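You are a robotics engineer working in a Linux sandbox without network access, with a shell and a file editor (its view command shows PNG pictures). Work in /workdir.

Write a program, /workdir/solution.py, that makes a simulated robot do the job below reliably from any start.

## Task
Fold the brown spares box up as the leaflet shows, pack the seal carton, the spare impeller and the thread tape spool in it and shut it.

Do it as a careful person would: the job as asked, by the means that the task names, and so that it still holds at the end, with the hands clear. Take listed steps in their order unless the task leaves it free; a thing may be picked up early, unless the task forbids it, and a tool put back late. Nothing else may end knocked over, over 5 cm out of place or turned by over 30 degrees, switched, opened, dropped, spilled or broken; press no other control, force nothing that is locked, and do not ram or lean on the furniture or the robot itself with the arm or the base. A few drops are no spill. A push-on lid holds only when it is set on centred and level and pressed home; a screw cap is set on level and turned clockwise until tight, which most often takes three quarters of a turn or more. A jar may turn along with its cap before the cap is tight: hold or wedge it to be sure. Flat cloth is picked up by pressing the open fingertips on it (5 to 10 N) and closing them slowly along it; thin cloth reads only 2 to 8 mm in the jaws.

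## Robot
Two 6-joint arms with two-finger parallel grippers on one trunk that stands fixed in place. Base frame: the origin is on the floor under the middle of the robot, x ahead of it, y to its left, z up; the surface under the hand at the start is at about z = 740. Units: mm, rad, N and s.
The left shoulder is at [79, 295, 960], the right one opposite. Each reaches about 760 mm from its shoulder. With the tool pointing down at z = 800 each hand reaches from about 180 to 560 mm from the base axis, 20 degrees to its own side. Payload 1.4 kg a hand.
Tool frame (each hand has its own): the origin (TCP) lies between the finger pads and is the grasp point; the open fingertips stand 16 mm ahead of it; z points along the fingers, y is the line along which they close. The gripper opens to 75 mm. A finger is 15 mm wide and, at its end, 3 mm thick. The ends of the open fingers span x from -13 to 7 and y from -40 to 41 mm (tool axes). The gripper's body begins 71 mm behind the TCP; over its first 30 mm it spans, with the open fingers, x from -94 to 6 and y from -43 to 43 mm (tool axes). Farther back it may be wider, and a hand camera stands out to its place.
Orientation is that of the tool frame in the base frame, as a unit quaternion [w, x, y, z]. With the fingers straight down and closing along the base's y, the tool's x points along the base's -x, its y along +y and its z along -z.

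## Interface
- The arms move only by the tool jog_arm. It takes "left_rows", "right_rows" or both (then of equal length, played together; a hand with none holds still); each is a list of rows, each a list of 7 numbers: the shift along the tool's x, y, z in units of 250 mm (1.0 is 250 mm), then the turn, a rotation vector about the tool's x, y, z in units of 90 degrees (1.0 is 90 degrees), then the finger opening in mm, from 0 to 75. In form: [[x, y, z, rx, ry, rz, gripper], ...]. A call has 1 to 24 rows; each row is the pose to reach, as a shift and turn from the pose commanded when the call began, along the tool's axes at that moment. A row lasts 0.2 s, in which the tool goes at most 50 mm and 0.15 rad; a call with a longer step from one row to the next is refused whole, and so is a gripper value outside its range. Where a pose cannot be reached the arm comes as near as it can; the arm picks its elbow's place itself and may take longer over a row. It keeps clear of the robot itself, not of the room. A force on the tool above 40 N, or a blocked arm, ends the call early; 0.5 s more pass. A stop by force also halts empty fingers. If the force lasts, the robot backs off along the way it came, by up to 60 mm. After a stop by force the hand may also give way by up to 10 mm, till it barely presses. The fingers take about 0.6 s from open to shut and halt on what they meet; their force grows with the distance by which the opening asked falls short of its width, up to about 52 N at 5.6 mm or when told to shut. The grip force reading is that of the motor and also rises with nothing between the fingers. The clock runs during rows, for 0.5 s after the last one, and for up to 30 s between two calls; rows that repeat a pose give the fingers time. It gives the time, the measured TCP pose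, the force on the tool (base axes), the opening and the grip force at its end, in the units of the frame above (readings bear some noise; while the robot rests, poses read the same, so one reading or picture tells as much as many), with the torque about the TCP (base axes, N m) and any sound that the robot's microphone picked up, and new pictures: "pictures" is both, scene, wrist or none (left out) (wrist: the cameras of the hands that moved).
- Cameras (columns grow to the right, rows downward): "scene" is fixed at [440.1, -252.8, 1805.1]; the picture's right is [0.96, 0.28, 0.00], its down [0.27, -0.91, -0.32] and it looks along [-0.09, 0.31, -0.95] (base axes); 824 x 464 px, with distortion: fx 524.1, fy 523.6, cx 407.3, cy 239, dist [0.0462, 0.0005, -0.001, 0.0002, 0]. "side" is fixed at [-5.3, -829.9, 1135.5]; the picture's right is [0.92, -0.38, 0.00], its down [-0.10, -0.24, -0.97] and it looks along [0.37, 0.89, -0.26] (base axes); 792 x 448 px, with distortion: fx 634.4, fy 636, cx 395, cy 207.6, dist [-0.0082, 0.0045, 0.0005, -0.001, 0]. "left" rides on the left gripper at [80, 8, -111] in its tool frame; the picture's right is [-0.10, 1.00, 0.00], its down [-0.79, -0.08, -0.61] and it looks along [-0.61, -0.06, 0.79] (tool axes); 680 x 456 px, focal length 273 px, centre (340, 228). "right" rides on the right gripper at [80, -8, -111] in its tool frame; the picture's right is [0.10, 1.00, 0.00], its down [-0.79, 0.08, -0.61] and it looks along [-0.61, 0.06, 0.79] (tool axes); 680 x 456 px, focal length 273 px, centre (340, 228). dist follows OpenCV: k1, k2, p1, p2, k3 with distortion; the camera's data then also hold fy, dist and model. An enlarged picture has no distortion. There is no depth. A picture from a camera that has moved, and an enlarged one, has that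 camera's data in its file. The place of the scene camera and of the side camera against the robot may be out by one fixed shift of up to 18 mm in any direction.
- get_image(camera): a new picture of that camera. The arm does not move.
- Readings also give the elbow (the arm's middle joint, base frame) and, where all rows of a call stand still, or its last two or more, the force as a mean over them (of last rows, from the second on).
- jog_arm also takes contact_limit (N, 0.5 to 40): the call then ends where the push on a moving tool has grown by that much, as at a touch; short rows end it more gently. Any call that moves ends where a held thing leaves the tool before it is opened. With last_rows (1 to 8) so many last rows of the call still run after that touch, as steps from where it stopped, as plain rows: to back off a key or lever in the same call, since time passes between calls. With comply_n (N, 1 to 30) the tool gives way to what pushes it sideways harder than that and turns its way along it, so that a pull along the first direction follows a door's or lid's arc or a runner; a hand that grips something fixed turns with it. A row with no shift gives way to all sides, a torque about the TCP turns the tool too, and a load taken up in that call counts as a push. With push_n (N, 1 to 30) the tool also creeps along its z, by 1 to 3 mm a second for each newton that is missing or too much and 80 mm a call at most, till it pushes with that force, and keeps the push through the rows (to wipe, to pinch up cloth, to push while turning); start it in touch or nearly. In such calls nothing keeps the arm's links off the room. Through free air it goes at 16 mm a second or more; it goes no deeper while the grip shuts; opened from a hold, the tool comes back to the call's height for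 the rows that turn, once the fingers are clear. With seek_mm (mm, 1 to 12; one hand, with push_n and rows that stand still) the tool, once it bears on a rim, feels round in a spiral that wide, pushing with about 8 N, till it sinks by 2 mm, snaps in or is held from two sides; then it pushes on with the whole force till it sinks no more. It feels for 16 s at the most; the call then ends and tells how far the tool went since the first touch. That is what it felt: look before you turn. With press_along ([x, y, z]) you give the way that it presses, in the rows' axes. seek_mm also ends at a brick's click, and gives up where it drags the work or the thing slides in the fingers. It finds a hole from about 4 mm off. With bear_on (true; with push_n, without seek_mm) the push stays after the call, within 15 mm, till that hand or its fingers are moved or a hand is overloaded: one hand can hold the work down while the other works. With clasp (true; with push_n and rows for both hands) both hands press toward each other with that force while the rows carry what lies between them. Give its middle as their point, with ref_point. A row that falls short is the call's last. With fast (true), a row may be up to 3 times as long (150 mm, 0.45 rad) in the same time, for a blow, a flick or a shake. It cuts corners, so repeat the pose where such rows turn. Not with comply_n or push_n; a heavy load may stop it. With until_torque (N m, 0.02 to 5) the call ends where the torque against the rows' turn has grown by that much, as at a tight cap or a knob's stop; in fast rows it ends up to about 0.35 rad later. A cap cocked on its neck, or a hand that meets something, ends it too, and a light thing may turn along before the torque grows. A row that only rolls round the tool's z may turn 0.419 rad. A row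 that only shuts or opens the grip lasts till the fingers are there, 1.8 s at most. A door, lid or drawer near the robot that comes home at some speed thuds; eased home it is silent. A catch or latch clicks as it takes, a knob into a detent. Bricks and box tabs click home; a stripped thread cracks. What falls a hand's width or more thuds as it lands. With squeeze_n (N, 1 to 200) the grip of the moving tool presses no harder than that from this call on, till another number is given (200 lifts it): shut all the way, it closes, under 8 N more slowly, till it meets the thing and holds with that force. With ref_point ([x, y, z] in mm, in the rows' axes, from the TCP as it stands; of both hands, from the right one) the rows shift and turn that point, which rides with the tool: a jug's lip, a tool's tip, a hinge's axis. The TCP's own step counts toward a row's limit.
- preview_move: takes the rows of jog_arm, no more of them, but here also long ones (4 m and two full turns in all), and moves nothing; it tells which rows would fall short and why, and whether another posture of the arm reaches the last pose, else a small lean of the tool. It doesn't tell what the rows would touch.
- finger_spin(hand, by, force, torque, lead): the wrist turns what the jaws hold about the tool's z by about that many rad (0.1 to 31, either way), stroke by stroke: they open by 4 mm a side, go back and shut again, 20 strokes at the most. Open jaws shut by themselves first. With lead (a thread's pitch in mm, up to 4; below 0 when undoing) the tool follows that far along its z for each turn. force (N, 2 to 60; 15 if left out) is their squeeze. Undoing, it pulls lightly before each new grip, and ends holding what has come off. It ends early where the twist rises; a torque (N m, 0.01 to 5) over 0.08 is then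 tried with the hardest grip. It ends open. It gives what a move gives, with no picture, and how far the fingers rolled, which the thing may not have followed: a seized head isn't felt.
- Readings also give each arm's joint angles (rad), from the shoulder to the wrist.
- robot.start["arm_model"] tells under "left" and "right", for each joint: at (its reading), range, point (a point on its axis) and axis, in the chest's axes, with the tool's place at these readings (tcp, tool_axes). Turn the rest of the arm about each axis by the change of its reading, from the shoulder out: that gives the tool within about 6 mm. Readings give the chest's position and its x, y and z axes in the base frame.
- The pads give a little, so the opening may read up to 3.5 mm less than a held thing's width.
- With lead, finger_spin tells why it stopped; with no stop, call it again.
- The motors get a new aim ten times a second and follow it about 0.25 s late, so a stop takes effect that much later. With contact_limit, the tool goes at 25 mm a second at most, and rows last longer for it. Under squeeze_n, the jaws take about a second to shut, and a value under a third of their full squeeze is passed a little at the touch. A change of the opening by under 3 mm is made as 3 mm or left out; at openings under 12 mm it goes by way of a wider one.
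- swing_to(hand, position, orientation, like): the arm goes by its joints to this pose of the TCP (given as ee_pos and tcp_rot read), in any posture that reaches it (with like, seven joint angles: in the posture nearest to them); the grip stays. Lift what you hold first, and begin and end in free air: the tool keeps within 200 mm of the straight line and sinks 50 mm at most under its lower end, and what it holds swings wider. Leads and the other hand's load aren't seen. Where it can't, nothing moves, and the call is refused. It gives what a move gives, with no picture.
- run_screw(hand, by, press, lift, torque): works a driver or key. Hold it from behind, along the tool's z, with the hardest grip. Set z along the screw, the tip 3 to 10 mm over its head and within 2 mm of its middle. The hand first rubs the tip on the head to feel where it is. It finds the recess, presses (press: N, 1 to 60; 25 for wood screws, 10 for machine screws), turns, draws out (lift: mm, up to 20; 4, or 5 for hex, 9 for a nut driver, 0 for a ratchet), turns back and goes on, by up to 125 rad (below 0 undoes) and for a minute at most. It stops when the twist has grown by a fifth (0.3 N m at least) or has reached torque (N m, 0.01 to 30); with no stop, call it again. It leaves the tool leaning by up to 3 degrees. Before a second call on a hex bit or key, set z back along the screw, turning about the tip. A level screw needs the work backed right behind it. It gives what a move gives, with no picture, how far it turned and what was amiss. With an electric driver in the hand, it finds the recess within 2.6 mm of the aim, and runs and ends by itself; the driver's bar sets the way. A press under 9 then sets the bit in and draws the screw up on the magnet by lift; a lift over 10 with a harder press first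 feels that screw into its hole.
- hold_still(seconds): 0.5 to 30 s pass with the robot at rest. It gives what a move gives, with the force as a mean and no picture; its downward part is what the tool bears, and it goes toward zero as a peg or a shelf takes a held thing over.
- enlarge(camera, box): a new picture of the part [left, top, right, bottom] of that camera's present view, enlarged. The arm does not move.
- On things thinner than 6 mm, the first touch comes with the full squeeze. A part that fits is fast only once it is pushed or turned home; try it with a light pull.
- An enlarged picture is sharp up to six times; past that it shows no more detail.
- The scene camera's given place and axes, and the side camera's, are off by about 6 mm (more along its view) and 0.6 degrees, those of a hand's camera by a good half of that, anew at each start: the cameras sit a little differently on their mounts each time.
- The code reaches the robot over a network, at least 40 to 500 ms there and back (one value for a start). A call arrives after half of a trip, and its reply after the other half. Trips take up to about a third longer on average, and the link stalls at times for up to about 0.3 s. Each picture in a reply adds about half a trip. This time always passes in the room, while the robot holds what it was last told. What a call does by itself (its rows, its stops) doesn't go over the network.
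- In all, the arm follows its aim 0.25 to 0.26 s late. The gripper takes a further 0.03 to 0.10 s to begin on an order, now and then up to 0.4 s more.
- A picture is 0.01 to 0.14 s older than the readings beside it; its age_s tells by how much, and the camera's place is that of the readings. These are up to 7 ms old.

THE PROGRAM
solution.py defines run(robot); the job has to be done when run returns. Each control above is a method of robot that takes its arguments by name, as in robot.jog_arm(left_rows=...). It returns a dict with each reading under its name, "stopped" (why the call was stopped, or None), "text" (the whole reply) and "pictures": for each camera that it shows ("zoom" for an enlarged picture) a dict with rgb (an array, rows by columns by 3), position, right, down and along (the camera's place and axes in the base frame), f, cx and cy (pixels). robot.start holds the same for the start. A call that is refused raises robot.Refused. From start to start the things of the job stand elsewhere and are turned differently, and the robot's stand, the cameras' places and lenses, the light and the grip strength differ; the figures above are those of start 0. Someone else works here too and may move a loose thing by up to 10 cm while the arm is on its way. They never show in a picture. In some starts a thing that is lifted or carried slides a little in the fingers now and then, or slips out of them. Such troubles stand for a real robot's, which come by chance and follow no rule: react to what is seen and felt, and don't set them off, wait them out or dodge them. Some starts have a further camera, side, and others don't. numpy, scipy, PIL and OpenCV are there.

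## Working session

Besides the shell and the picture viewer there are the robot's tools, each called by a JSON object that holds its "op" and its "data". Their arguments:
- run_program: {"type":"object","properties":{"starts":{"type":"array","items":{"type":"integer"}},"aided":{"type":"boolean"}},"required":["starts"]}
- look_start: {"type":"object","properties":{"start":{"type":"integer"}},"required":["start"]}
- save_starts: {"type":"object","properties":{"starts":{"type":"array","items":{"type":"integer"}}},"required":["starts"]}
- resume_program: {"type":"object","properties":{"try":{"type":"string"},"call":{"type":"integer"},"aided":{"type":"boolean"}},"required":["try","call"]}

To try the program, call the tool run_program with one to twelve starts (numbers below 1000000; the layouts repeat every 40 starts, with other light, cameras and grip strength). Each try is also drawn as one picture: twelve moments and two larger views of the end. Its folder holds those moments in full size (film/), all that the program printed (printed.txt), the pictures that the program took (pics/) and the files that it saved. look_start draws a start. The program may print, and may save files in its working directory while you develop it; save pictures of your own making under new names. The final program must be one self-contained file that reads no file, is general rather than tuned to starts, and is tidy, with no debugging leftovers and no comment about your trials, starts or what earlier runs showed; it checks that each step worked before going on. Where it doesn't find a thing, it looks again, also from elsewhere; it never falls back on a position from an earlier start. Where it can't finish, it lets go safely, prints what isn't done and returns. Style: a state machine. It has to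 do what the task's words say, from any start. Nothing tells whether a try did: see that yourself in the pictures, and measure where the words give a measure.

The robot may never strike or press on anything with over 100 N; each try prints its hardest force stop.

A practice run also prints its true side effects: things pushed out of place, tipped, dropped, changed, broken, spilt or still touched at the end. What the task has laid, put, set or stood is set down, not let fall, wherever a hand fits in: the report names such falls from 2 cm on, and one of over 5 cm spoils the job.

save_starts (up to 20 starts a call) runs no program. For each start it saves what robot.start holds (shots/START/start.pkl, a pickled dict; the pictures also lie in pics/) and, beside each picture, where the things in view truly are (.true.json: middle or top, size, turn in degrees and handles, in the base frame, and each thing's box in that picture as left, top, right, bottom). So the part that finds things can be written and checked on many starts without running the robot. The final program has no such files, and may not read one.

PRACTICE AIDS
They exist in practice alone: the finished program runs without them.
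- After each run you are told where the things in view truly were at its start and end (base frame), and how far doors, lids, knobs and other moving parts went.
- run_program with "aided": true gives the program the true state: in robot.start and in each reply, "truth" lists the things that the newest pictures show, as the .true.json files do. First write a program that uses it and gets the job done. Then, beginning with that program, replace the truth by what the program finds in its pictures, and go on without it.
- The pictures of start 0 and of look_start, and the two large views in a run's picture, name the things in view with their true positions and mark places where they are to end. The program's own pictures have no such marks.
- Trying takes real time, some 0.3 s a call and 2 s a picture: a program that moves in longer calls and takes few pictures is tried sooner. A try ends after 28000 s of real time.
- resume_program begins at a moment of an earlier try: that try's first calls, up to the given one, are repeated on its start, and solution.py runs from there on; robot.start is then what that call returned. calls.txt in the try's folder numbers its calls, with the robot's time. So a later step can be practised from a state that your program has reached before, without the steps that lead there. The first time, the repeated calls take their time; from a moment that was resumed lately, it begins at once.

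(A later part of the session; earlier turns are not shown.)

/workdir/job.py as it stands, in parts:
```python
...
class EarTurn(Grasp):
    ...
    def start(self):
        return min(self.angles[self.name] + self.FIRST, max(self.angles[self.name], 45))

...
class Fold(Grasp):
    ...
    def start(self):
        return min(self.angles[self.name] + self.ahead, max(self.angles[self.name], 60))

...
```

```bash
cd /workdir && echo 303; grep -B12 -A3 "^While rolling" runs/117_start303/log.txt | cut -c1-260; echo 325; grep -B10 -A3 "^While turning" runs/117_start325/log.txt | cut -c1-260; echo 252; grep -B8 -A3 "blocked" runs/111_start252/log.txt | cut -c1-260 | head -30
```

```text
303
 seen {} {} [347, 123] -7.0
plan right ('RF', -1, 0) ('hold', 150, 210, 0)
 turned {'RF': 147.5} [347, 123] -7.0 [ 62.7 -22.1  35.2] F[ 1.3  1.7 -0.1] g2.0/52.5 hold 10.7
 seen {'RF': '88+-3.0', 'R': '89+-0.8'} {'RF': 87.5} [347, 123] -7.0
== FRONT_EARS call 336 t=882 box (341,122,-7)
== FRONT_WALL call 336 t=882 box (341,122,-7)
slide left ('R', -1, 0) [380. 300.] 202.69
 seen {} {} [387, 300] -157.0
plan left ('F', -1, 0, 0) ('hold', 150, 30, 36)
  # 364 stopped in row 5 (left hand): the held thing left the tool; the commanded pose is now the measured one
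  # 366 stopped in row 3 (left hand): the held thing left the tool; the commanded pose is now the measured one
  # 367 stopped in row 4 (right hand): the arm was blocked; the commanded pose is now the measured one
While rolling the front wall over the ears: a move was stopped: stopped in row 4 (right hand): the arm was blocked; the commanded pose is now the measured one.
== RECOVER call 367 t=958 box (378,297,-157)
== FRONT_WALL call 383 t=1000 box (387,271,-157)
plan left ('F', -1, 10, 0) ('hold', 150, 60, 36)
325
 seen {} {'L': 86.8} [343, 62] -169.0
plan right ('LB', 1, -12) ('hold', -150, 30, -15)
 turned {'LB': 147.2, 'F': -1.6, 'T': 1.4} [343, 62] -169.0 [-63.7  21.7  38.7] F[ 2.   1.5 -0.2] g1.8/57.8 hold 10.9
 seen {'LB': '88+-3.0', 'L': '88+-0.7'} {'LB': 87.8, 'F': -0.3} [343, 62] -169.0
== BACK_EARS call 249 t=541 box (345,62,-168)
== FRONT_EARS call 249 t=541 box (345,62,-168)
slide left ('L', -1, 0) [360.  60.] -168.15
 seen {} {} [359, 63] -169.0
plan left ('I', -1, 12, 0) None
  # 272 stopped in row 4 (left hand): the force on the tool passed its limit at 40 N (the readings are from after the stop); the commanded pose is now the measured one
While turning the front ears in: a move was stopped: stopped in row 4 (left hand): the force on the tool passed its limit at 40 N (the readings are from after the stop); the commanded pose is now the measured one.
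== RECOVER call 272 t=583 box (360,63,-168)
== FRONT_EARS call 286 t=613 box (360,63,-168)
plan left ('I', -1, 12, 0) None
252
 turned {'B': -1.1, 'LF': 147.6, 'lid': 1.2} [381, 185] -125.0 [-62.4 -23.9  38.6] F[-0.7 -0.6 -0.5] g2.1/57.9 hold 10.7
 seen {'LF': '88+-3.0', 'L': '89+-0.8'} {'LF': 87.8} [381, 185] -125.0
== FRONT_EARS call 333 t=816 box (399,179,-125)
== FRONT_WALL call 333 t=816 box (399,179,-125)
slide left ('L', -1, 0) [420. 260.] 214.85
 seen {} {} [401, 262] -144.0
plan left ('F', -1, 0, 0) ('hold', 150, 0, 36)
  # 361 stopped in row 6 (left hand): the held thing left the tool; the commanded pose is now the measured one
  # 362 stopped in row 4 (right hand): the arm was blocked (hand on something outside); the commanded pose is now the measured one
While rolling the front wall over the ears: a move was stopped: stopped in row 4 (right hand): the arm was blocked (hand on something outside); the commanded pose is now the measured one.
== RECOVER call 362 t=876 box (420,257,-145)
== FRONT_WALL call 378 t=915 box (437,234,-145)
plan left ('F', -1, 10, 0) ('hold', 150, 30, 36)
```

```bash
cd /workdir && awk '/== FRONT_WALL/{p=1} p' runs/117_start328/log.txt | grep -v "head pan, tilt: \[[-0-9., ]*\]$" | cut -c1-170 | sed -n 14,120p; grep -c "head pan" runs/117_start*/log.txt; grep -n "click\|heard" runs/117_start328/log.txt | head; cat dev.py | head -70
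```

```text
  # 507 head pan, tilt: [-0.147, 1.148] | stopped in row 11 (right hand): the held thing left the tool; the commanded pose is now the measured one
 clamp {'T': 69.7, 'I': 108.5, 'L': 89.0, 'LF': 89.6} [356, 13] 7.0 [  0.4 -62.4  10.6] F[1.5 0.5 0.7] g13.1/0.1 hold 11.5
 drag 12 -32.0 {'T': 79.1, 'I': 101.3} [356, 13] 7.0 [  0.2 -62.9   8.9] F[ 1.4  0.9 21.9] g8.6/34.3 hold 11.3
 drag 18 -32.0 {'T': 80.2, 'I': 100.3} [356, 13] 7.0 [  1.8 -64.   21.8] F[-0.1 -0.2 27.6] g9.0/35.6 hold 11.8
 seen {'F': '88+-0.9', 'T': '81+-8.0', 'I': '98+-8.0'} {'F': 89.6, 'I': 99.2} [356, 13] 7.0
 clamp {} [356, 13] 7.0 [ -2.3 -63.8   7. ] F[-1.4 -0.4  0.4] g11.8/0.7 hold 12.1
 drag 12 -32.0 {'T': 82.9, 'I': 97.5} [356, 13] 7.0 [ -0.9 -65.2   9.4] F[ 1.3 -0.9 21.5] g9.3/8.6 hold 10.9
 drag 18 -32.0 {} [356, 13] 7.0 [ -0.6 -65.1  17.9] F[ 0.  -1.8 26.4] g8.6/35.4 hold 11.0
 seen {'F': '88+-1.0', 'T': '80+-7.8', 'I': '98+-8.0'} {'I': 96.6} [356, 13] 7.0
== FRONT_WALL call 567 t=1280 box (361,22,8)
plan right ('F', 1, 10, 0) ('hold', 150, 210, -15)
 clamp {} [356, 13] 7.0 [ -0.4 -64.2   9.2] F[-1.1 -0.   0.9] g11.8/0.4 hold 11.0
 drag 12 -32.0 {'T': 84.6} [356, 13] 7.0 [  0.7 -64.4   9.5] F[-0.2 -0.1 21.1] g9.3/10.0 hold 10.6
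 drag 18 -32.0 {} [356, 13] 7.0 [  1.6 -65.6  21. ] F[-0.9 -0.3 27.1] g9.0/34.5 hold 10.4
 seen {'F': '88+-0.9', 'T': '80+-7.6', 'I': '98+-8.0'} {'I': 95.5} [356, 13] 7.0
== FRONT_WALL call 610 t=1363 box (360,21,8)
plan right ('F', 1, 10, 0) ('hold', 150, 210, -15)
 clamp {} [355, 13] 7.0 [ -1.1 -64.1   8.3] F[-0.4 -0.2  0.5] g11.2/0.0 hold 11.0
 drag 12 -32.0 {'T': 85.9, 'I': 94.6} [355, 13] 7.0 [  1.  -65.4   9.3] F[ 1.6  0.7 20.6] g9.3/11.1 hold 11.7
 drag 18 -32.0 {} [355, 13] 7.0 [  1.4 -65.9  20.3] F[-0.2 -0.1 26.1] g9.0/35.7 hold 10.4
 seen {'F': '88+-1.0', 'T': '81+-7.6', 'I': '98+-8.0'} {'T': 84.7} [355, 13] 7.0
== FRONT_WALL call 652 t=1446 box (360,21,8)
plan right ('F', 1, 10, 0) ('hold', 150, 210, -15)
 clamp {} [355, 13] 7.0 [ -1.1 -64.4   8.2] F[-0.4 -0.5  0.5] g10.9/0.4 hold 11.0
 drag 12 -32.0 {} [355, 13] 7.0 [  0.6 -65.1  21.4] F[-1.6  0.1 27.9] g9.0/25.5 hold 10.6
 drag 18 -32.0 {'I': 95.9} [355, 13] 7.0 [  1.  -66.2  22.2] F[-0.4 -1.1 27.8] g9.0/35.2 hold 10.4
 seen {'F': '87+-1.0', 'T': '81+-7.6', 'I': '98+-8.0'} {} [355, 13] 7.0
== FRONT_WALL call 694 t=1529 box (360,22,9)
plan right ('F', 1, 10, 0) ('hold', 150, 210, -15)
 clamp {} [355, 13] 7.0 [ -2.7 -64.1   7.2] F[-0.6 -0.8  0.1] g11.8/0.0 hold 11.1
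 drag 12 -32.0 {'T': 85.7, 'I': 94.7} [355, 12] 7.0 [  0.6 -65.1   9. ] F[ 1.2 -0.3 20.8] g9.3/10.0 hold 10.3
 drag 18 -32.0 {} [355, 12] 7.0 [  0.4 -65.8  20.3] F[ 0.2  0.3 26.8] g9.0/22.6 hold 10.1
 seen {'F': '88+-1.1', 'T': '81+-7.6', 'I': '98+-8.0'} {'T': 84.6} [355, 12] 7.0
== FRONT_WALL call 736 t=1612 box (360,21,9)
plan right ('F', 1, 10, 0) ('hold', 150, 210, -15)
 clamp {} [355, 12] 7.0 [ -1.9 -64.2   7.8] F[ 1.5  0.5 -0.9] g11.8/0.1 hold 9.9
 drag 12 -32.0 {'T': 86.2} [355, 12] 7.0 [  0.1 -64.8   9.1] F[ 0.6 -0.2 20.9] g9.3/8.3 hold 10.4
 drag 18 -32.0 {} [355, 12] 7.0 [ -0.8 -66.1  17. ] F[-0.3 -0.8 24.8] g8.6/36.6 hold 10.6
 seen {'F': '88+-1.9', 'T': '81+-7.6', 'I': '98+-8.0'} {'T': 85.1} [355, 12] 7.0
== FRONT_WALL call 778 t=1695 box (358,21,9)
plan right ('F', 1, 10, 0) ('hold', 150, 210, -15)
 clamp {} [355, 12] 7.0 [ -0.5 -64.7   8. ] F[-0.5  0.7  0.1] g12.2/0.0 hold 10.9
 drag 12 -32.0 {} [355, 12] 7.0 [  0.  -66.4  20.6] F[ 0.8  0.3 25.7] g9.0/34.2 hold 10.7
 drag 18 -32.0 {'I': 95.8} [355, 12] 7.0 [  0.8 -66.2  21.2] F[-0.3  0.5 26.4] g9.0/28.7 hold 10.1
 seen {'F': '87+-1.1', 'T': '81+-7.6', 'I': '98+-8.0'} {'T': 84.1} [355, 12] 7.0
== FRONT_WALL call 820 t=1777 box (359,22,9)
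plan right ('F', 1, 10, 0) ('hold', 150, 210, -15)
 clamp {} [355, 12] 8.0 [ -1.7 -65.    7.8] F[ 0.6 -0.7  0.9] g11.8/0.2 hold 11.0
 drag 12 -32.0 {'T': 85.1} [354, 12] 8.0 [  1.4 -65.7   9.9] F[ 1.2 -0.2 21.9] g9.3/8.8 hold 11.4
 drag 18 -32.0 {'R': 89.3} [354, 12] 8.0 [  0.7 -66.4  21.1] F[-0.3 -1.3 26.8] g9.0/29.1 hold 11.1
 seen {'F': '87+-1.2', 'T': '81+-7.6', 'I': '98+-8.0'} {} [354, 12] 8.0
== FRONT_WALL call 862 t=1859 box (359,22,9)
plan right ('F', 1, 10, 0) ('hold', 150, 210, -15)
 clamp {} [354, 12] 8.0 [ -1.1 -64.4   8.7] F[-0.3 -2.2  0.9] g11.2/0.4 hold 11.6
 drag 12 -32.0 {'T': 87.0, 'I': 93.5} [354, 12] 8.0 [ -0.  -65.3   8.9] F[ 2.2  0.8 20.1] g9.3/9.9 hold 11.9
 drag 18 -32.0 {'RB': 87.1, 'I': 94.4} [354, 12] 8.0 [  2.3 -66.5  22.3] F[-0.2 -0.8 26.4] g9.0/36.8 hold 10.2
 seen {'F': '87+-1.1', 'T': '81+-7.6', 'I': '98+-8.0'} {'T': 85.4} [354, 12] 8.0
== FRONT_WALL call 904 t=1943 box (359,22,9)
plan right ('F', 1, 10, 0) ('hold', 150, 210, -15)
 clamp {} [354, 12] 8.0 [ -0.2 -64.3   9.2] F[-0.4 -1.3  0. ] g11.8/0.3 hold 12.2
 drag 12 -32.0 {'T': 86.8} [354, 12] 8.0 [  1.1 -65.    9.7] F[ 1.4  0.5 20.4] g9.3/10.0 hold 11.4
 drag 18 -32.0 {} [354, 12] 8.0 [  1.4 -65.4  20.9] F[-1.2 -1.2 27.7] g9.0/24.1 hold 10.6
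 seen {'F': '87+-1.0', 'T': '81+-7.6', 'I': '98+-8.0'} {'T': 85.6} [354, 12] 8.0
== FRONT_WALL call 946 t=2024 box (359,22,9)
plan right ('F', 1, 10, 0) ('hold', 150, 210, -15)
 clamp {} [354, 12] 8.0 [ -0.8 -65.    8.9] F[-1.1  0.3  0. ] g10.9/0.0 hold 11.2
 drag 12 -32.0 {'T': 86.6} [354, 12] 8.0 [  0.1 -65.4   9.9] F[ 1.7  0.5 20.8] g9.0/12.1 hold 10.8
 drag 18 -32.0 {'LB': 87.3} [354, 12] 8.0 [  0.  -66.4  20.1] F[ 0.2 -0.  27.2] g9.0/35.9 hold 11.5
 seen {'F': '87+-1.0', 'T': '81+-7.6', 'I': '98+-8.0'} {'T': 85.5} [354, 12] 8.0
== FRONT_WALL call 988 t=2107 box (359,22,9)
plan right ('F', 1, 10, 0) ('hold', 150, 90, 36)
 clamp {} [354, 12] 8.0 [ -1.1 -65.1   9.7] F[-0.2 -1.3  0.2] g11.8/0.0 hold 10.0
 drag 12 -32.0 {'T': 86.7} [354, 12] 8.0 [  1.2 -66.    9.6] F[ 0.8  0.1 21.5] g9.3/9.3 hold 10.0
 drag 18 -32.0 {} [354, 12] 8.0 [  0.6 -66.6  20.2] F[ 0.1 -0.5 25. ] g9.0/21.3 hold 9.5
 seen {'F': '87+-1.3', 'T': '81+-7.6', 'I': '98+-8.0'} {'T': 85.5} [354, 12] 8.0
== FRONT_WALL call 1029 t=2187 box (359,23,9)
plan right ('F', 1, 10, 0) ('hold', 150, 210, -15)
 clamp {} [354, 12] 8.0 [ -0.1 -64.7   9.5] F[ 0.6 -1.8  1.2] g11.2/0.5 hold 12.1
 drag 12 -32.0 {} [353, 11] 8.0 [  0.3 -66.2   9.6] F[ 1.2  0.5 21.8] g9.3/9.7 hold 11.1
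 drag 18 -32.0 {} [353, 11] 8.0 [  0.8 -66.6  21.1] F[-1.4  0.1 26.9] g9.0/34.9 hold 11.7
 seen {'F': '87+-1.2', 'T': '81+-7.6', 'I': '98+-8.0'} {} [353, 11] 8.0
== FRONT_WALL call 1070 t=2268 box (359,22,9)
plan right ('F', 1, 10, 0) ('hold', 150, 210, -15)
 clamp {} [353, 11] 8.0 [ -1.3 -64.4   8.4] F[-1.1 -0.7  0.3] g11.2/0.4 hold 11.8
 drag 12 -32.0 {} [353, 11] 8.0 [ -0.3 -66.8  20.3] F[ 0.1 -0.6 26.3] g9.0/25.2 hold 10.7
 drag 18 -32.0 {'I': 95.7} [353, 11] 8.0 [ -0.  -66.5  21. ] F[ 0.2 -0.8 26.2] g9.0/34.6 hold 11.2
 seen {'F': '87+-1.2', 'T': '81+-7.6', 'I': '98+-8.0'} {'T': 84.1} [353, 11] 8.0
Not done: rolling the front wall over the ears; raising the back wall; folding the wings and the flap; packing the parts; shutting the lid
runs/117_start300/log.txt:0
runs/117_start303/log.txt:0
runs/117_start310/log.txt:0
runs/117_start320/log.txt:0
runs/117_start321/log.txt:0
runs/117_start322/log.txt:0
runs/117_start323/log.txt:0
runs/117_start324/log.txt:0
runs/117_start325/log.txt:0
runs/117_start326/log.txt:0
runs/117_start327/log.txt:0
runs/117_start328/log.txt:767
from core import *
import pickle,glob
np.set_printoptions(precision=1,suppress=True,linewidth=200)
SH={'left side':'L','right side':'R','front wall':'F','wall top':'T','inner wall':'I','back wall':'B','lid':'lid','lid flap':'flap','left front ear':'LF','right front ear':'RF','left back ear':'LB','right back ear':'RB','left lid wing':'LW','right lid wing':'RW'}
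def things(r):
    t=r['truth']; t=t['things'] if isinstance(t,dict) else t
    return {x['name']:x for x in t}
class Dev:
    """truth helpers"""
    def __init__(s,rig,aided=True): s.rig=rig; s.ang={}; s.said={}; s.n=0; s.th={}; s.cams={}; s.aided=aided
    def upd(s):
        for cam in('scene','side'):
            try: r=s.rig.robot.get_image(camera=cam)
            except Exception: continue
            s.cams[cam]=r['pictures'][cam]; d=things(r); s.th.update(d)
            for n,x in d.items():
                if 'now' in x and n[17:] in SH: s.ang[SH[n[17:]]]=round(x['now'],1)
    def loc(s,p): Rb,tb=s.rig.belief.box(); return Rb.T@(p-tb)
    def say(s,t,h=None,pic=None):
        s.upd(); Rb,tb=s.rig.belief.box()
        for n in('seal carton','spare impeller','thread tape spool'):
            if n in s.th and n in t: x=s.th[n]; t+=f" true {x['centre']} yaw {x['yaw']} tilt {x['tilt']} inbox {s.loc(np.array(x['centre']))}"
        ch={k:v for k,v in s.ang.items() if abs(v-s.said.get(k,0))>.9}; s.said.update(ch); b=s.th['brown spares box']; Rb=s.rig.belief.box()[0]
        a=s.rig.arms.get(h); snd=[l for l in s.rig.reply['text'].split('\n') if 'sound' in l or 'heard' in l]
        print(t,ch,[int(x) for x in b['centre'][:2]],b['yaw'],*(['tilt',b['tilt'],b['centre'][2]] if b['tilt'] else []),*([f"{s.loc(s.rig.tip(h)[0])} F{Rb.T@a.felt} g{a.gap}/{a.squeeze}"] if h else []),*([f'hold {s.rig.arms[other(h)].felt[2]}'] if h and s.rig.arms[other(h)].force.any() else []))
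        if pic: s.pic(*pic)
    def pic(s,at=(0,0,30),half=130,cam='side'):
        Rb,tb=s.rig.belief.box(); P=s.cams[cam]; d=Rb@np.array(at,float)+tb-P['position']; z=d@P['along']; u=P['cx']+P['f']*(d@P['right'])/z; v=P['cy']+P['f']*(d@P['down'])/z
        w=half*P['f']/z; H,W=P['rgb'].shape[:2]; hh=w*H/W; u=np.clip(u,w,W-w); v=np.clip(v,hh,H-hh)
        r=s.rig.robot.enlarge(camera=cam,box=[int(u-w),int(v-hh),int(u+w),int(v+hh)]); cv2.imwrite(f'e{s.n:02d}_{cam}.png',r['pictures']['zoom']['rgb'][...,::-1]); s.n+=1
    def fit(s,v=None):
        v=v or s.rig.last_view; im=np.clip(v.rgb[...,::-1]*(110/v.rgb.mean())**.7,0,255).astype('u1'); im[v.hidden>0]//=2
        if hasattr(v,'fit'):
            for u,g in zip(*v.fit[1:]): cv2.circle(im,tuple(u.round().astype(int).tolist()),1,(0,255,255) if g else (0,0,255),-1)
        cv2.imwrite(f'e{s.n:02d}_fit.png',im); s.n+=1
    def seed(s):
        b=s.th['brown spares box']; B=s.rig.belief; B.renew(B.BOX,[*b['centre'][:2],rad(b['yaw'])],[2,2,.01]); B.expect(.5,**s.ang)
        for n in('seal carton','spare impeller','thread tape spool'):
            if n in s.th: s.rig.obstacles[n]=shell([-28,-28,-12],[28,28,12])+s.th[n]['centre']
    def leaflet(s,c,yaw): P=shell([-210,-96,-133],[210,96,133],8); P=np.array([(x,-96+192*t,-133+266*t) for x in range(-210,211,14) for t in np.linspace(0,1,24)]); s.rig.obstacles['leaflet']=P@turn(Z,rad(yaw)).T+c
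    def save(s,name):
        r=s.rig; print('SAVE',name,'call',r.robot.n); rob=r.robot; r.robot=None; lv=r.__dict__.pop('last_view',None); rp=r.reply; r.reply={k:v for k,v in rp.items() if k!='pictures'}
        pickle.dump((r,rob.n,s.ang,s.th,s.said),open(f'/workdir/state/{name}.pkl','wb')); r.robot=rob; r.last_view=lv
class Count:
    def __init__(s,robot,n=0): s.robot=robot; s.n=n; s.start=robot.start; s.Refused=robot.Refused
    def __getattr__(s,k):
        f=getattr(s.robot,k)
        def g(**kw):
            s.n+=1; r=f(**kw)
            odd=[l for l in r.get('text','').split('\n') if l and not l.startswith(('left_','right_','chest','time','left joints','right joints','stops so far'))] if k not in('get_image','enlarge') and type(s.robot).__name__!='Fake' else []
            if odd: print('  #',s.n,' | '.join(odd)[:260])
            return r
        return g
_see=Belief.see_box; _n=[0]
def see_box(self,view,*a,**k):
    before=pickle.dumps(self); f=_see(self,view,*a,**k)
    if DUMP[0] and getattr(view,'dumped',0)==0:
        view.dumped=1; v=object.__new__(View); v.__dict__={k:x for k,x in view.__dict__.items() if k not in('brown','red','light','blue','card','fit')}
        if f<.9: pickle.dump((before,v,f),open(f'look{_n[0]:03d}{"" if f else "X"}.pkl','wb')); print(f'  (look{_n[0]:03d} {view.camera} {f:.2f})')
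        _n[0]+=1
    return f
DUMP=[False]; Belief.see_box=see_box
def load_look(fn):
    b,v,f=pickle.load(open(fn,'rb')); w=View(dict(rgb=v.rgb,right=v.axes[0],down=v.axes[1],along=v.axes[2],position=v.place,f=1,cx=0,cy=0),v.camera); w.__dict__.update(v.__dict__); b=pickle.loads(b); w.hide_shelf(*b.camera(w)); return b,w,f
def draw(v):
    im=np.clip(v.rgb[...,::-1]*(110/v.rgb.mean())**.7,0,255).astype('u1'); im[v.hidden>0]//=2
    if hasattr(v,'fit'):
        for u,g in zip(*v.fit[1:]): cv2.circle(im,tuple(u.round().astype(int).tolist()),1,(0,255,255) if g else (0,0,255),-1)
    return im
```

```bash
cd /workdir && for f in runs/*/log.txt runs/*/printed.txt; do h=$(grep -c "head pan" $f); if [ $h -gt 0 ]; then echo "$f head=$h clicks=$(grep -c 'click' $f)"; fi; done; echo; for f in runs/11[0-7]*/log.txt; do echo -n "$(basename $(dirname $f) | sed 's/_start/:/')=$(grep -c 'heard' $f) "; done; echo; grep -h "heard" runs/1[01]*/log.txt | sed 's/^ *# [0-9]* //' | cut -c1-90 | sort | uniq -c | sort -rn | head -20; python - <<'E'
import pickle,glob
for f in sorted(glob.glob('/workdir/shots/*/start.pkl'),key=lambda f:int(f.split('/')[-2])):
    s=pickle.load(open(f,'rb'))
    if 'head' in s['text']: print(f, [k for k in s if 'head' in k], list(s['pictures']))
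E
```

```text
runs/113_start288/log.txt head=489 clicks=1
runs/117_start328/log.txt head=767 clicks=0

110:203=1 110:204=1 110:206=1 110:208=0 110:211=2 110:216=1 110:219=1 110:223=1 110:225=1 110:227=1 110:230=1 110:231=1 111:240=1 111:241=1 111:242=1 111:245=1 111:247=1 111:248=0 111:249=1 111:251=1 111:252=1 111:253=1 111:257=1 111:258=1 112:247=0 113:260=1 113:261=1 113:262=1 113:264=1 113:266=1 113:268=1 113:269=1 113:272=1 113:288=1 113:290=1 113:294=1 113:295=1 114:270=1 114:273=1 114:274=1 114:275=1 114:276=1 114:277=1 114:278=1 114:279=1 114:285=1 114:289=1 114:292=1 114:297=1 115:270=0 117:300=1 117:303=1 117:310=1 117:320=1 117:321=1 117:322=1 117:323=1 117:324=1 117:325=1 117:326=1 117:327=1 117:328=0 
     65 heard: click, click
      1 heard: thud, thud
      1 head pan, tilt: [0.229, 1.133] | heard: click, click
```

{"op": "save_starts", "data": {"starts": [328]}}

```text
shots/328: start.pkl, pics/000_scene.true.json, pics/000_right.true.json, pics/000_left.true.json, pics/000_side.true.json
```

```bash
cd /workdir && sed -n 505,535p runs/117_start328/calls.txt | tr '\n' ';'; cat > solution.py <<'E'
def run(robot):
    odd = lambda r: [l for l in r['text'].split('\n') if not l.startswith(('left', 'right', 'chest'))]
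    print(odd(robot.start))
    print(odd(robot.get_image(camera='side')))
    print(odd(robot.hold_still(seconds=1)))
E
```

```text
505 1180.3 s get_image;506 1180.8 s get_image;507 1184.1 s jog_arm;508 1185.3 s jog_arm;509 1186.8 s jog_arm;510 1187.1 s get_image;511 1187.5 s get_image;512 1189.7 s jog_arm;513 1192.0 s jog_arm;514 1194.4 s jog_arm;515 1196.9 s jog_arm;516 1198.7 s jog_arm;517 1200.5 s jog_arm;518 1202.3 s jog_arm;519 1202.6 s get_image;520 1203.1 s get_image;521 1205.6 s jog_arm;522 1207.8 s jog_arm;523 1210.1 s jog_arm;524 1212.5 s jog_arm;525 1214.5 s jog_arm;526 1216.3 s jog_arm;527 1218.1 s jog_arm;528 1219.9 s jog_arm;529 1220.2 s get_image;530 1220.6 s get_image;531 1223.2 s jog_arm;532 1226.8 s jog_arm;533 1227.1 s get_image;534 1227.7 s get_image;535 1228.2 s get_image;
```

{"op": "resume_program", "data": {"try": "117_start328", "call": 519, "aided": true}}

```text
start 328: the program ran to its end; ended at 1205 s after 2 calls; force stops 0; side effects: sp box is still touched; sp box front is still touched; sp box inner is still touched; sp box back is still touched; sp box lid is still touched; picture: runs/119_start328/film.png
truly, at the start (base frame, mm): brown spares box middle [289.0, 144.0, 741.0], turned -2.0 degrees; seal carton middle [404.0, -82.0, 752.0], turned -87.0 degrees; brown spares box inside top [289.0, 146.0, 743.0], turned -2.0 degrees; spare impeller middle [283.0, -108.0, 751.0], turned 29.0 degrees; thread tape spool middle [533.0, -60.0, 749.0], turned 134.0 degrees; brown spares box inner wall middle [283.0, -11.0, 741.0], turned to -0.0 degrees (shut 90.0, open 0.0); brown spares box wall top middle [284.0, 19.0, 741.0], turned to -0.0 degrees (shut 90.0, open 0.0); brown spares box front wall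 middle [285.0, 50.0, 741.0], turned to -0.0 degrees (shut 90.0, open 0.0); brown spares box right front ear middle [399.0, 47.0, 741.0], turned to -0.0 degrees (shut 90.0, open 0.0); brown spares box left front ear middle [171.0, 56.0, 741.0], turned to -0.0 degrees (shut 90.0, open 0.0); brown spares box left side middle [175.0, 149.0, 741.0], turned to -0.0 degrees (shut 90.0, open 0.0); brown spares box back wall middle [293.0, 238.0, 741.0], turned to -0.0 degrees (shut 90.0, open 0.0); brown spares box right side middle [403.0, 139.0, 741.0], turned to -0.0 degrees (shut 90.0, open 0.0); brown spares box left back ear middle [179.0, 241.0, 741.0], turned to 0.0 degrees (shut 90.0, open 0.0); brown spares box right back ear middle [407.0, 232.0, 741.0], turned to 0.0 degrees (shut 90.0, open 0.0); brown spares box lid middle [297.0, 327.0, 741.0], turned to -0.0 degrees (shut 90.0, open 0.0)
truly, at the end (base frame, mm): brown spares box middle [356.0, 13.0, 742.0], turned 7.0 degrees; seal carton middle [268.0, -312.0, 752.0], turned -3.0 degrees; brown spares box inside top [356.0, 15.0, 743.0], turned 7.0 degrees; spare impeller middle [472.0, -321.0, 751.0], turned 102.0 degrees; thread tape spool middle [372.0, -317.0, 749.0], turned -138.0 degrees; brown spares box front wall middle [364.0, -53.0, 769.0], turned to 89.7 degrees (shut 90.0, open 0.0); brown spares box inner wall middle [363.0, -47.0, 771.0], turned to 101.3 degrees (shut 90.0, open 0.0); brown spares box lid middle [333.0, 195.0, 741.0], turned to 0.4 degrees (shut 90.0, open 0.0); brown spares box wall top middle [364.0, -50.0, 797.0], turned to 79.1 degrees (shut 90.0, open 0.0); brown spares box left front ear middle [307.0, -57.0, 770.0], turned to 89.6 degrees (shut 90.0, open 0.0);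 brown spares box back wall middle [344.0, 107.0, 742.0], turned to -0.5 degrees (shut 90.0, open 0.0); brown spares box right front ear middle [421.0, -43.0, 769.0], turned to 89.6 degrees (shut 90.0, open 0.0); brown spares box left side middle [269.0, 2.0, 769.0], turned to 88.9 degrees (shut 90.0, open 0.0); brown spares box right back ear middle [404.0, 84.0, 769.0], turned to 87.6 degrees (shut 90.0, open 0.0); brown spares box left back ear middle [290.0, 69.0, 770.0], turned to 87.9 degrees (shut 90.0, open 0.0); brown spares box right lid wing middle [434.0, 211.0, 742.0], turned to 0.5 degrees (shut 90.0, open 0.0)
truly, parts that move: brown spares box inner wall turns from 90 (shut) to 0 (open) degrees: -0 at the start, -0.3 to 109.3 on the way, 101.3 at the end; brown spares box wall top turns from 90 (shut) to 0 (open) degrees: -0 at the start, -1.4 to 98 on the way, 79.1 at the end; brown spares box front wall turns from 90 (shut) to 0 (open) degrees: -0 at the start, -1.4 to 90.5 on the way, 89.7 at the end; brown spares box right front ear turns from 90 (shut) to 0 (open) degrees: -0 at the start, -27.7 to 147.6 on the way, 89.6 at the end; brown spares box left front ear turns from 90 (shut) to 0 (open) degrees: -0 at the start, -22 to 147.7 on the way, 89.6 at the end; brown spares box left side turns from 90 (shut) to 0 (open) degrees: -0 at the start, -0 to 145.9 on the way, 88.9 at the end; brown spares box back wall turns from 90 (shut) to 0 (open) degrees: -0 at the start, -0.9 to 2.4 on the way, -0.5 at the end; brown spares box right side turns from 90 (shut) to 0 (open) degrees: -0 at the start, -0 to 147.8 on the way, 90.2 at the end
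['taken']
['taken']
['time: 1205.0', 'head pan, tilt: [-0.147, 1.148]']
```

```bash
cd /workdir && cat > solution.py <<'E'
def run(robot):
    odd = lambda r: [l for l in r['text'].split('\n') if not l.startswith(('left', 'right', 'chest'))]
    print(odd(robot.start))
    for s in (.5, .5, 1, 3):
        print(odd(robot.hold_still(seconds=s)))
E
```

```text
(no output)
```

{"op": "resume_program", "data": {"try": "117_start328", "call": 528, "aided": true}}

```text
start 328: the program ran to its end; ended at 1228 s after 4 calls; force stops 0; side effects: sp box front is still touched; sp box inner is still touched; sp box back is still touched; sp box lid is still touched; picture: runs/120_start328/film.png
truly, at the start (base frame, mm): brown spares box middle [289.0, 144.0, 741.0], turned -2.0 degrees; seal carton middle [404.0, -82.0, 752.0], turned -87.0 degrees; brown spares box inside top [289.0, 146.0, 743.0], turned -2.0 degrees; spare impeller middle [283.0, -108.0, 751.0], turned 29.0 degrees; thread tape spool middle [533.0, -60.0, 749.0], turned 134.0 degrees; brown spares box inner wall middle [283.0, -11.0, 741.0], turned to -0.0 degrees (shut 90.0, open 0.0); brown spares box wall top middle [284.0, 19.0, 741.0], turned to -0.0 degrees (shut 90.0, open 0.0); brown spares box front wall middle [285.0, 50.0, 741.0], turned to -0.0 degrees (shut 90.0, open 0.0); brown spares box right front ear middle [399.0, 47.0, 741.0], turned to -0.0 degrees (shut 90.0, open 0.0); brown spares box left front ear middle [171.0, 56.0, 741.0], turned to -0.0 degrees (shut 90.0, open 0.0); brown spares box left side middle [175.0, 149.0, 741.0], turned to -0.0 degrees (shut 90.0, open 0.0); brown spares box back wall middle [293.0, 238.0, 741.0], turned to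 -0.0 degrees (shut 90.0, open 0.0); brown spares box right side middle [403.0, 139.0, 741.0], turned to -0.0 degrees (shut 90.0, open 0.0); brown spares box left back ear middle [179.0, 241.0, 741.0], turned to 0.0 degrees (shut 90.0, open 0.0); brown spares box right back ear middle [407.0, 232.0, 741.0], turned to 0.0 degrees (shut 90.0, open 0.0); brown spares box lid middle [297.0, 327.0, 741.0], turned to -0.0 degrees (shut 90.0, open 0.0)
truly, at the end (base frame, mm): brown spares box middle [356.0, 13.0, 742.0], turned 7.0 degrees; seal carton middle [268.0, -312.0, 752.0], turned -3.0 degrees; brown spares box inside top [356.0, 15.0, 743.0], turned 7.0 degrees; thread tape spool middle [372.0, -317.0, 749.0], turned -138.0 degrees; brown spares box inner wall middle [363.0, -47.0, 770.0], turned to 100.2 degrees (shut 90.0, open 0.0); brown spares box front wall middle [364.0, -53.0, 769.0], turned to 89.8 degrees (shut 90.0, open 0.0); brown spares box wall top middle [364.0, -50.0, 797.0], turned to 80.2 degrees (shut 90.0, open 0.0); brown spares box lid middle [333.0, 195.0, 741.0], turned to 0.3 degrees (shut 90.0, open 0.0); brown spares box left front ear middle [307.0, -57.0, 770.0], turned to 89.6 degrees (shut 90.0, open 0.0); brown spares box back wall middle [344.0, 106.0, 742.0], turned to -0.4 degrees (shut 90.0, open 0.0); brown spares box right back ear middle [405.0, 84.0, 769.0], turned to 87.6 degrees (shut 90.0, open 0.0); brown spares box left side middle [269.0, 2.0, 769.0], turned to 88.8 degrees (shut 90.0, open 0.0); brown spares box left back ear middle [290.0, 69.0, 770.0], turned to 87.8 degrees (shut 90.0, open 0.0); brown spares box right lid wing middle [434.0, 211.0, 742.0], turned to 0.4 degrees (shut 90.0, open 0.0); brown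 spares box left lid wing middle [231.0, 185.0, 742.0], turned to 0.3 degrees (shut 90.0, open 0.0); brown spares box right side middle [442.0, 24.0, 769.0], turned to 89.7 degrees (shut 90.0, open 0.0)
truly, parts that move: brown spares box inner wall turns from 90 (shut) to 0 (open) degrees: -0 at the start, -0 to 101.9 on the way, 100.2 at the end; brown spares box wall top turns from 90 (shut) to 0 (open) degrees: -0 at the start, -0 to 80.2 on the way, 80.2 at the end; brown spares box front wall turns from 90 (shut) to 0 (open) degrees: -0 at the start, -0 to 89.8 on the way, 89.8 at the end; brown spares box right front ear turns from 90 (shut) to 0 (open) degrees: -0 at the start, -0 to -0 on the way, -0 at the end; brown spares box left front ear turns from 90 (shut) to 0 (open) degrees: -0 at the start, -0 to 89.6 on the way, 89.6 at the end; brown spares box left side turns from 90 (shut) to 0 (open) degrees: -0 at the start, -0 to 88.9 on the way, 88.8 at the end; brown spares box back wall turns from 90 (shut) to 0 (open) degrees: -0 at the start, -4.3 to -0 on the way, -0.4 at the end; brown spares box right side turns from 90 (shut) to 0 (open) degrees: -0 at the start, -0 to 89.8 on the way, 89.7 at the end
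['time: 1219.9', 'head pan, tilt: [-0.147, 1.148]']
['time: 1221.2', 'head pan, tilt: [-0.147, 1.148]', 'heard: click, click']
['time: 1222.5', 'head pan, tilt: [-0.147, 1.148]']
['time: 1224.3', 'head pan, tilt: [-0.147, 1.148]']
['time: 1228.1', 'head pan, tilt: [-0.147, 1.148]']
```

```bash
cd /workdir && cp cand_116.py solution.py && wc -l solution.py job.py core.py sv.py
```

```text
  2833 solution.py
  1589 job.py
   905 core.py
   340 sv.py
  5667 total
```

```bash
cd /workdir && grep -n "def \|^class " job.py | head -150
```

```text
17:def sin(angle):
21:def cos(angle):
25:def heading(angle):
29:def ray(angle):
33:def between(a, b, step):
38:def filled_in(path, count):
43:def springs_back_to(angle):
48:def gap_between(moving, fixed, shifts):
54:class Way:
67:    def keys(self):
71:class Across(Way):
76:    def __init__(self, name, side, lean, along=0):
88:    def pose(self, x, w, tilt, y=0):
93:    def polar(self, radius, angle):
97:    def scoop_keys(self):
101:class Pinch(Across):
106:    def keys(self):
111:class Swing(Across):
116:    def __init__(self, name, side, lean, top):
121:    def viewing(self):
124:    def keys(self):
129:class Stand(Swing):
132:    def keys(self):
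136:class Grasp(Way):
141:    def __init__(self, name, angles, flip, lean):
150:    def pose(self, back=0, **angles):
154:    def keys(self):
158:class Handle(Grasp):
161:    def __init__(self, name, angles, flip, lean, rise):
167:def handles(names, angles):
172:class EarTurn(Grasp):
177:    def __init__(self, name, angles, flip, lean):
183:    def at(self, angle, back=0):
186:    def start(self):
189:    def first(self, back=0):
192:    def keys(self):
197:class Fold(Grasp):
202:    def __init__(self, name, angles, flip, lean):
213:    def start(self):
216:    def at(self, angle, back=0):
220:    def keys(self):
225:class WallGrasp(Way):
230:    def __init__(self, u, flip, lean):
234:    def pose(self, back=0):
237:    def keys(self):
241:class Tip(WallGrasp):
250:    def __init__(self, u, flip, lean, start):
254:    def at(self, angle, back=0):
258:    def pose(self, back=0):
261:    def keys(self):
265:def wall_grasps(kind=WallGrasp, *more):
269:class Shut(Way):
280:    def __init__(self, angles, side, lean, u):
290:    def at(self, wall, lid, tilt, gap, back=0):
297:    def push(self, wall, lid, tilt, gap):
301:    def keys(self):
306:class PressShut(Shut):
309:    def keys(self):
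313:class Hold(Way):
318:    def __init__(self, v, direction, lean):
324:    def pose(self, up=0):
327:    def keys(self):
331:def holds(*spots):
335:class Roll(Across):
345:    def __init__(self, side, lean):
352:    def by_inner_wall(self, wall, bend, radius):
357:    def deep(self, wall, top, back=0):
361:    def behind(self, wall, off=0, back=0):
368:    def astride(self, height, tilt, gap):
372:    def keys(self):
379:class Take:
382:    def __init__(self, direction, lean):
387:    def pose(self, place, up=0):
391:class Put(Way):
399:    def __init__(self, part, direction, lean, reserved, others):
418:    def fingers(self, gap, height):
423:    def pose(self, up=0, spot=None):
426:    def keys(self):
430:class Reseat(Put):
435:    def __init__(self, part, direction, lean, others):
449:def place_frames(places):
457:class Planner:
464:    def __init__(self, rig, scout):
470:    def note_failure(self):
473:    def failures(self, hand, way):
477:    def voxels(self, points):
481:    def map_room(self):
488:    def room(self, points, places):
493:    def on_bench(self, places, points):
498:    def free(self, places):
504:    def distance_from(self, tree, places):
510:    def clear_of_box(self, ways):
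530:    def pair(self, ways, holding):
536:    def joints(self, hand, way, places):
542:    def reaches(self, hand, ways, places, wanted):
553:    def ranked(self, hand, ways, place, other_arm, wanted):
563:    def at(self, place, ways, holding, wanted):
580:    def change(self, start, goal):
585:    def standing_sides(self):
588:    def routes(self):
611:    def station(self, ways, holding, wanted, farthest=np.inf):
633:    def surest(self, ways, holding):
641:    def path(self, goal):
647:    def carrier(self, route):
676:class Carrier:
681:    def __init__(self, rig, scout):
686:    def note(self, *args, **options):
689:    def trees(self, hand, part, with_box=True):
696:    def worth(self, hand, poses, gap, trees, margin=.03):
704:    def takes(self, hand, part, leans, trees, to_pack=True):
712:    def room_needed(self, part, lean):
722:    def confirm(self, hand, part):
732:    def straddle(self, hand, part, take):
748:    def pick(self, hand, part, take):
766:    def still_holds(self, hand, part):
770:    def release(self, hand, gap, up):
776:    def set_down(self, hand, part, take, place):
791:    def move_aside(self, part):
809:    def carry(self, hand, part, take, place):
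820:    def pull(self, part):
825:        def tips(R):
850:    def clear_away(self):
857:class Folder:
860:    def __init__(self, rig, scout):
868:    def note(self, *args, **options):
871:    def leg(self, pose, **options):
875:    def local(self, point):
879:    def miss(self, hand, pose):
883:    def insist(self, hand, pose, direction):
894:    def approach(self, hand, pose, grip):
902:    def check(self, hand, guesses=({},)):
906:    def has_card(self, hand):
911:    def prepare(self, ways, holding=()):
944:    def slide(self, goal, hand, way):
973:    def ease_out(self, name):
977:    def hold(self, hand, way, press=12):
983:    def let_go(self, hand, way):
987:    def measure(self, hand, spread=8, otherwise=(), **expected):
994:    def pinch(self, hand, way):
1000:        def tilting_moment():
1004:        def rolled(tilt):
1042:    def scoop(self, hand, way):
1049:        def outer_tip(x, w, **options):
1061:    def swing(self, hand, way):
1079:    def lift_edge(self, hand, way):
1086:    def stand(self, names):
1098:    def lift_inner_wall(self):
1102:    def turn_an_ear(self, names):
1112:    def turn_ear(self, hand, way):
1128:    def raise_wall(self, hand, way):
```

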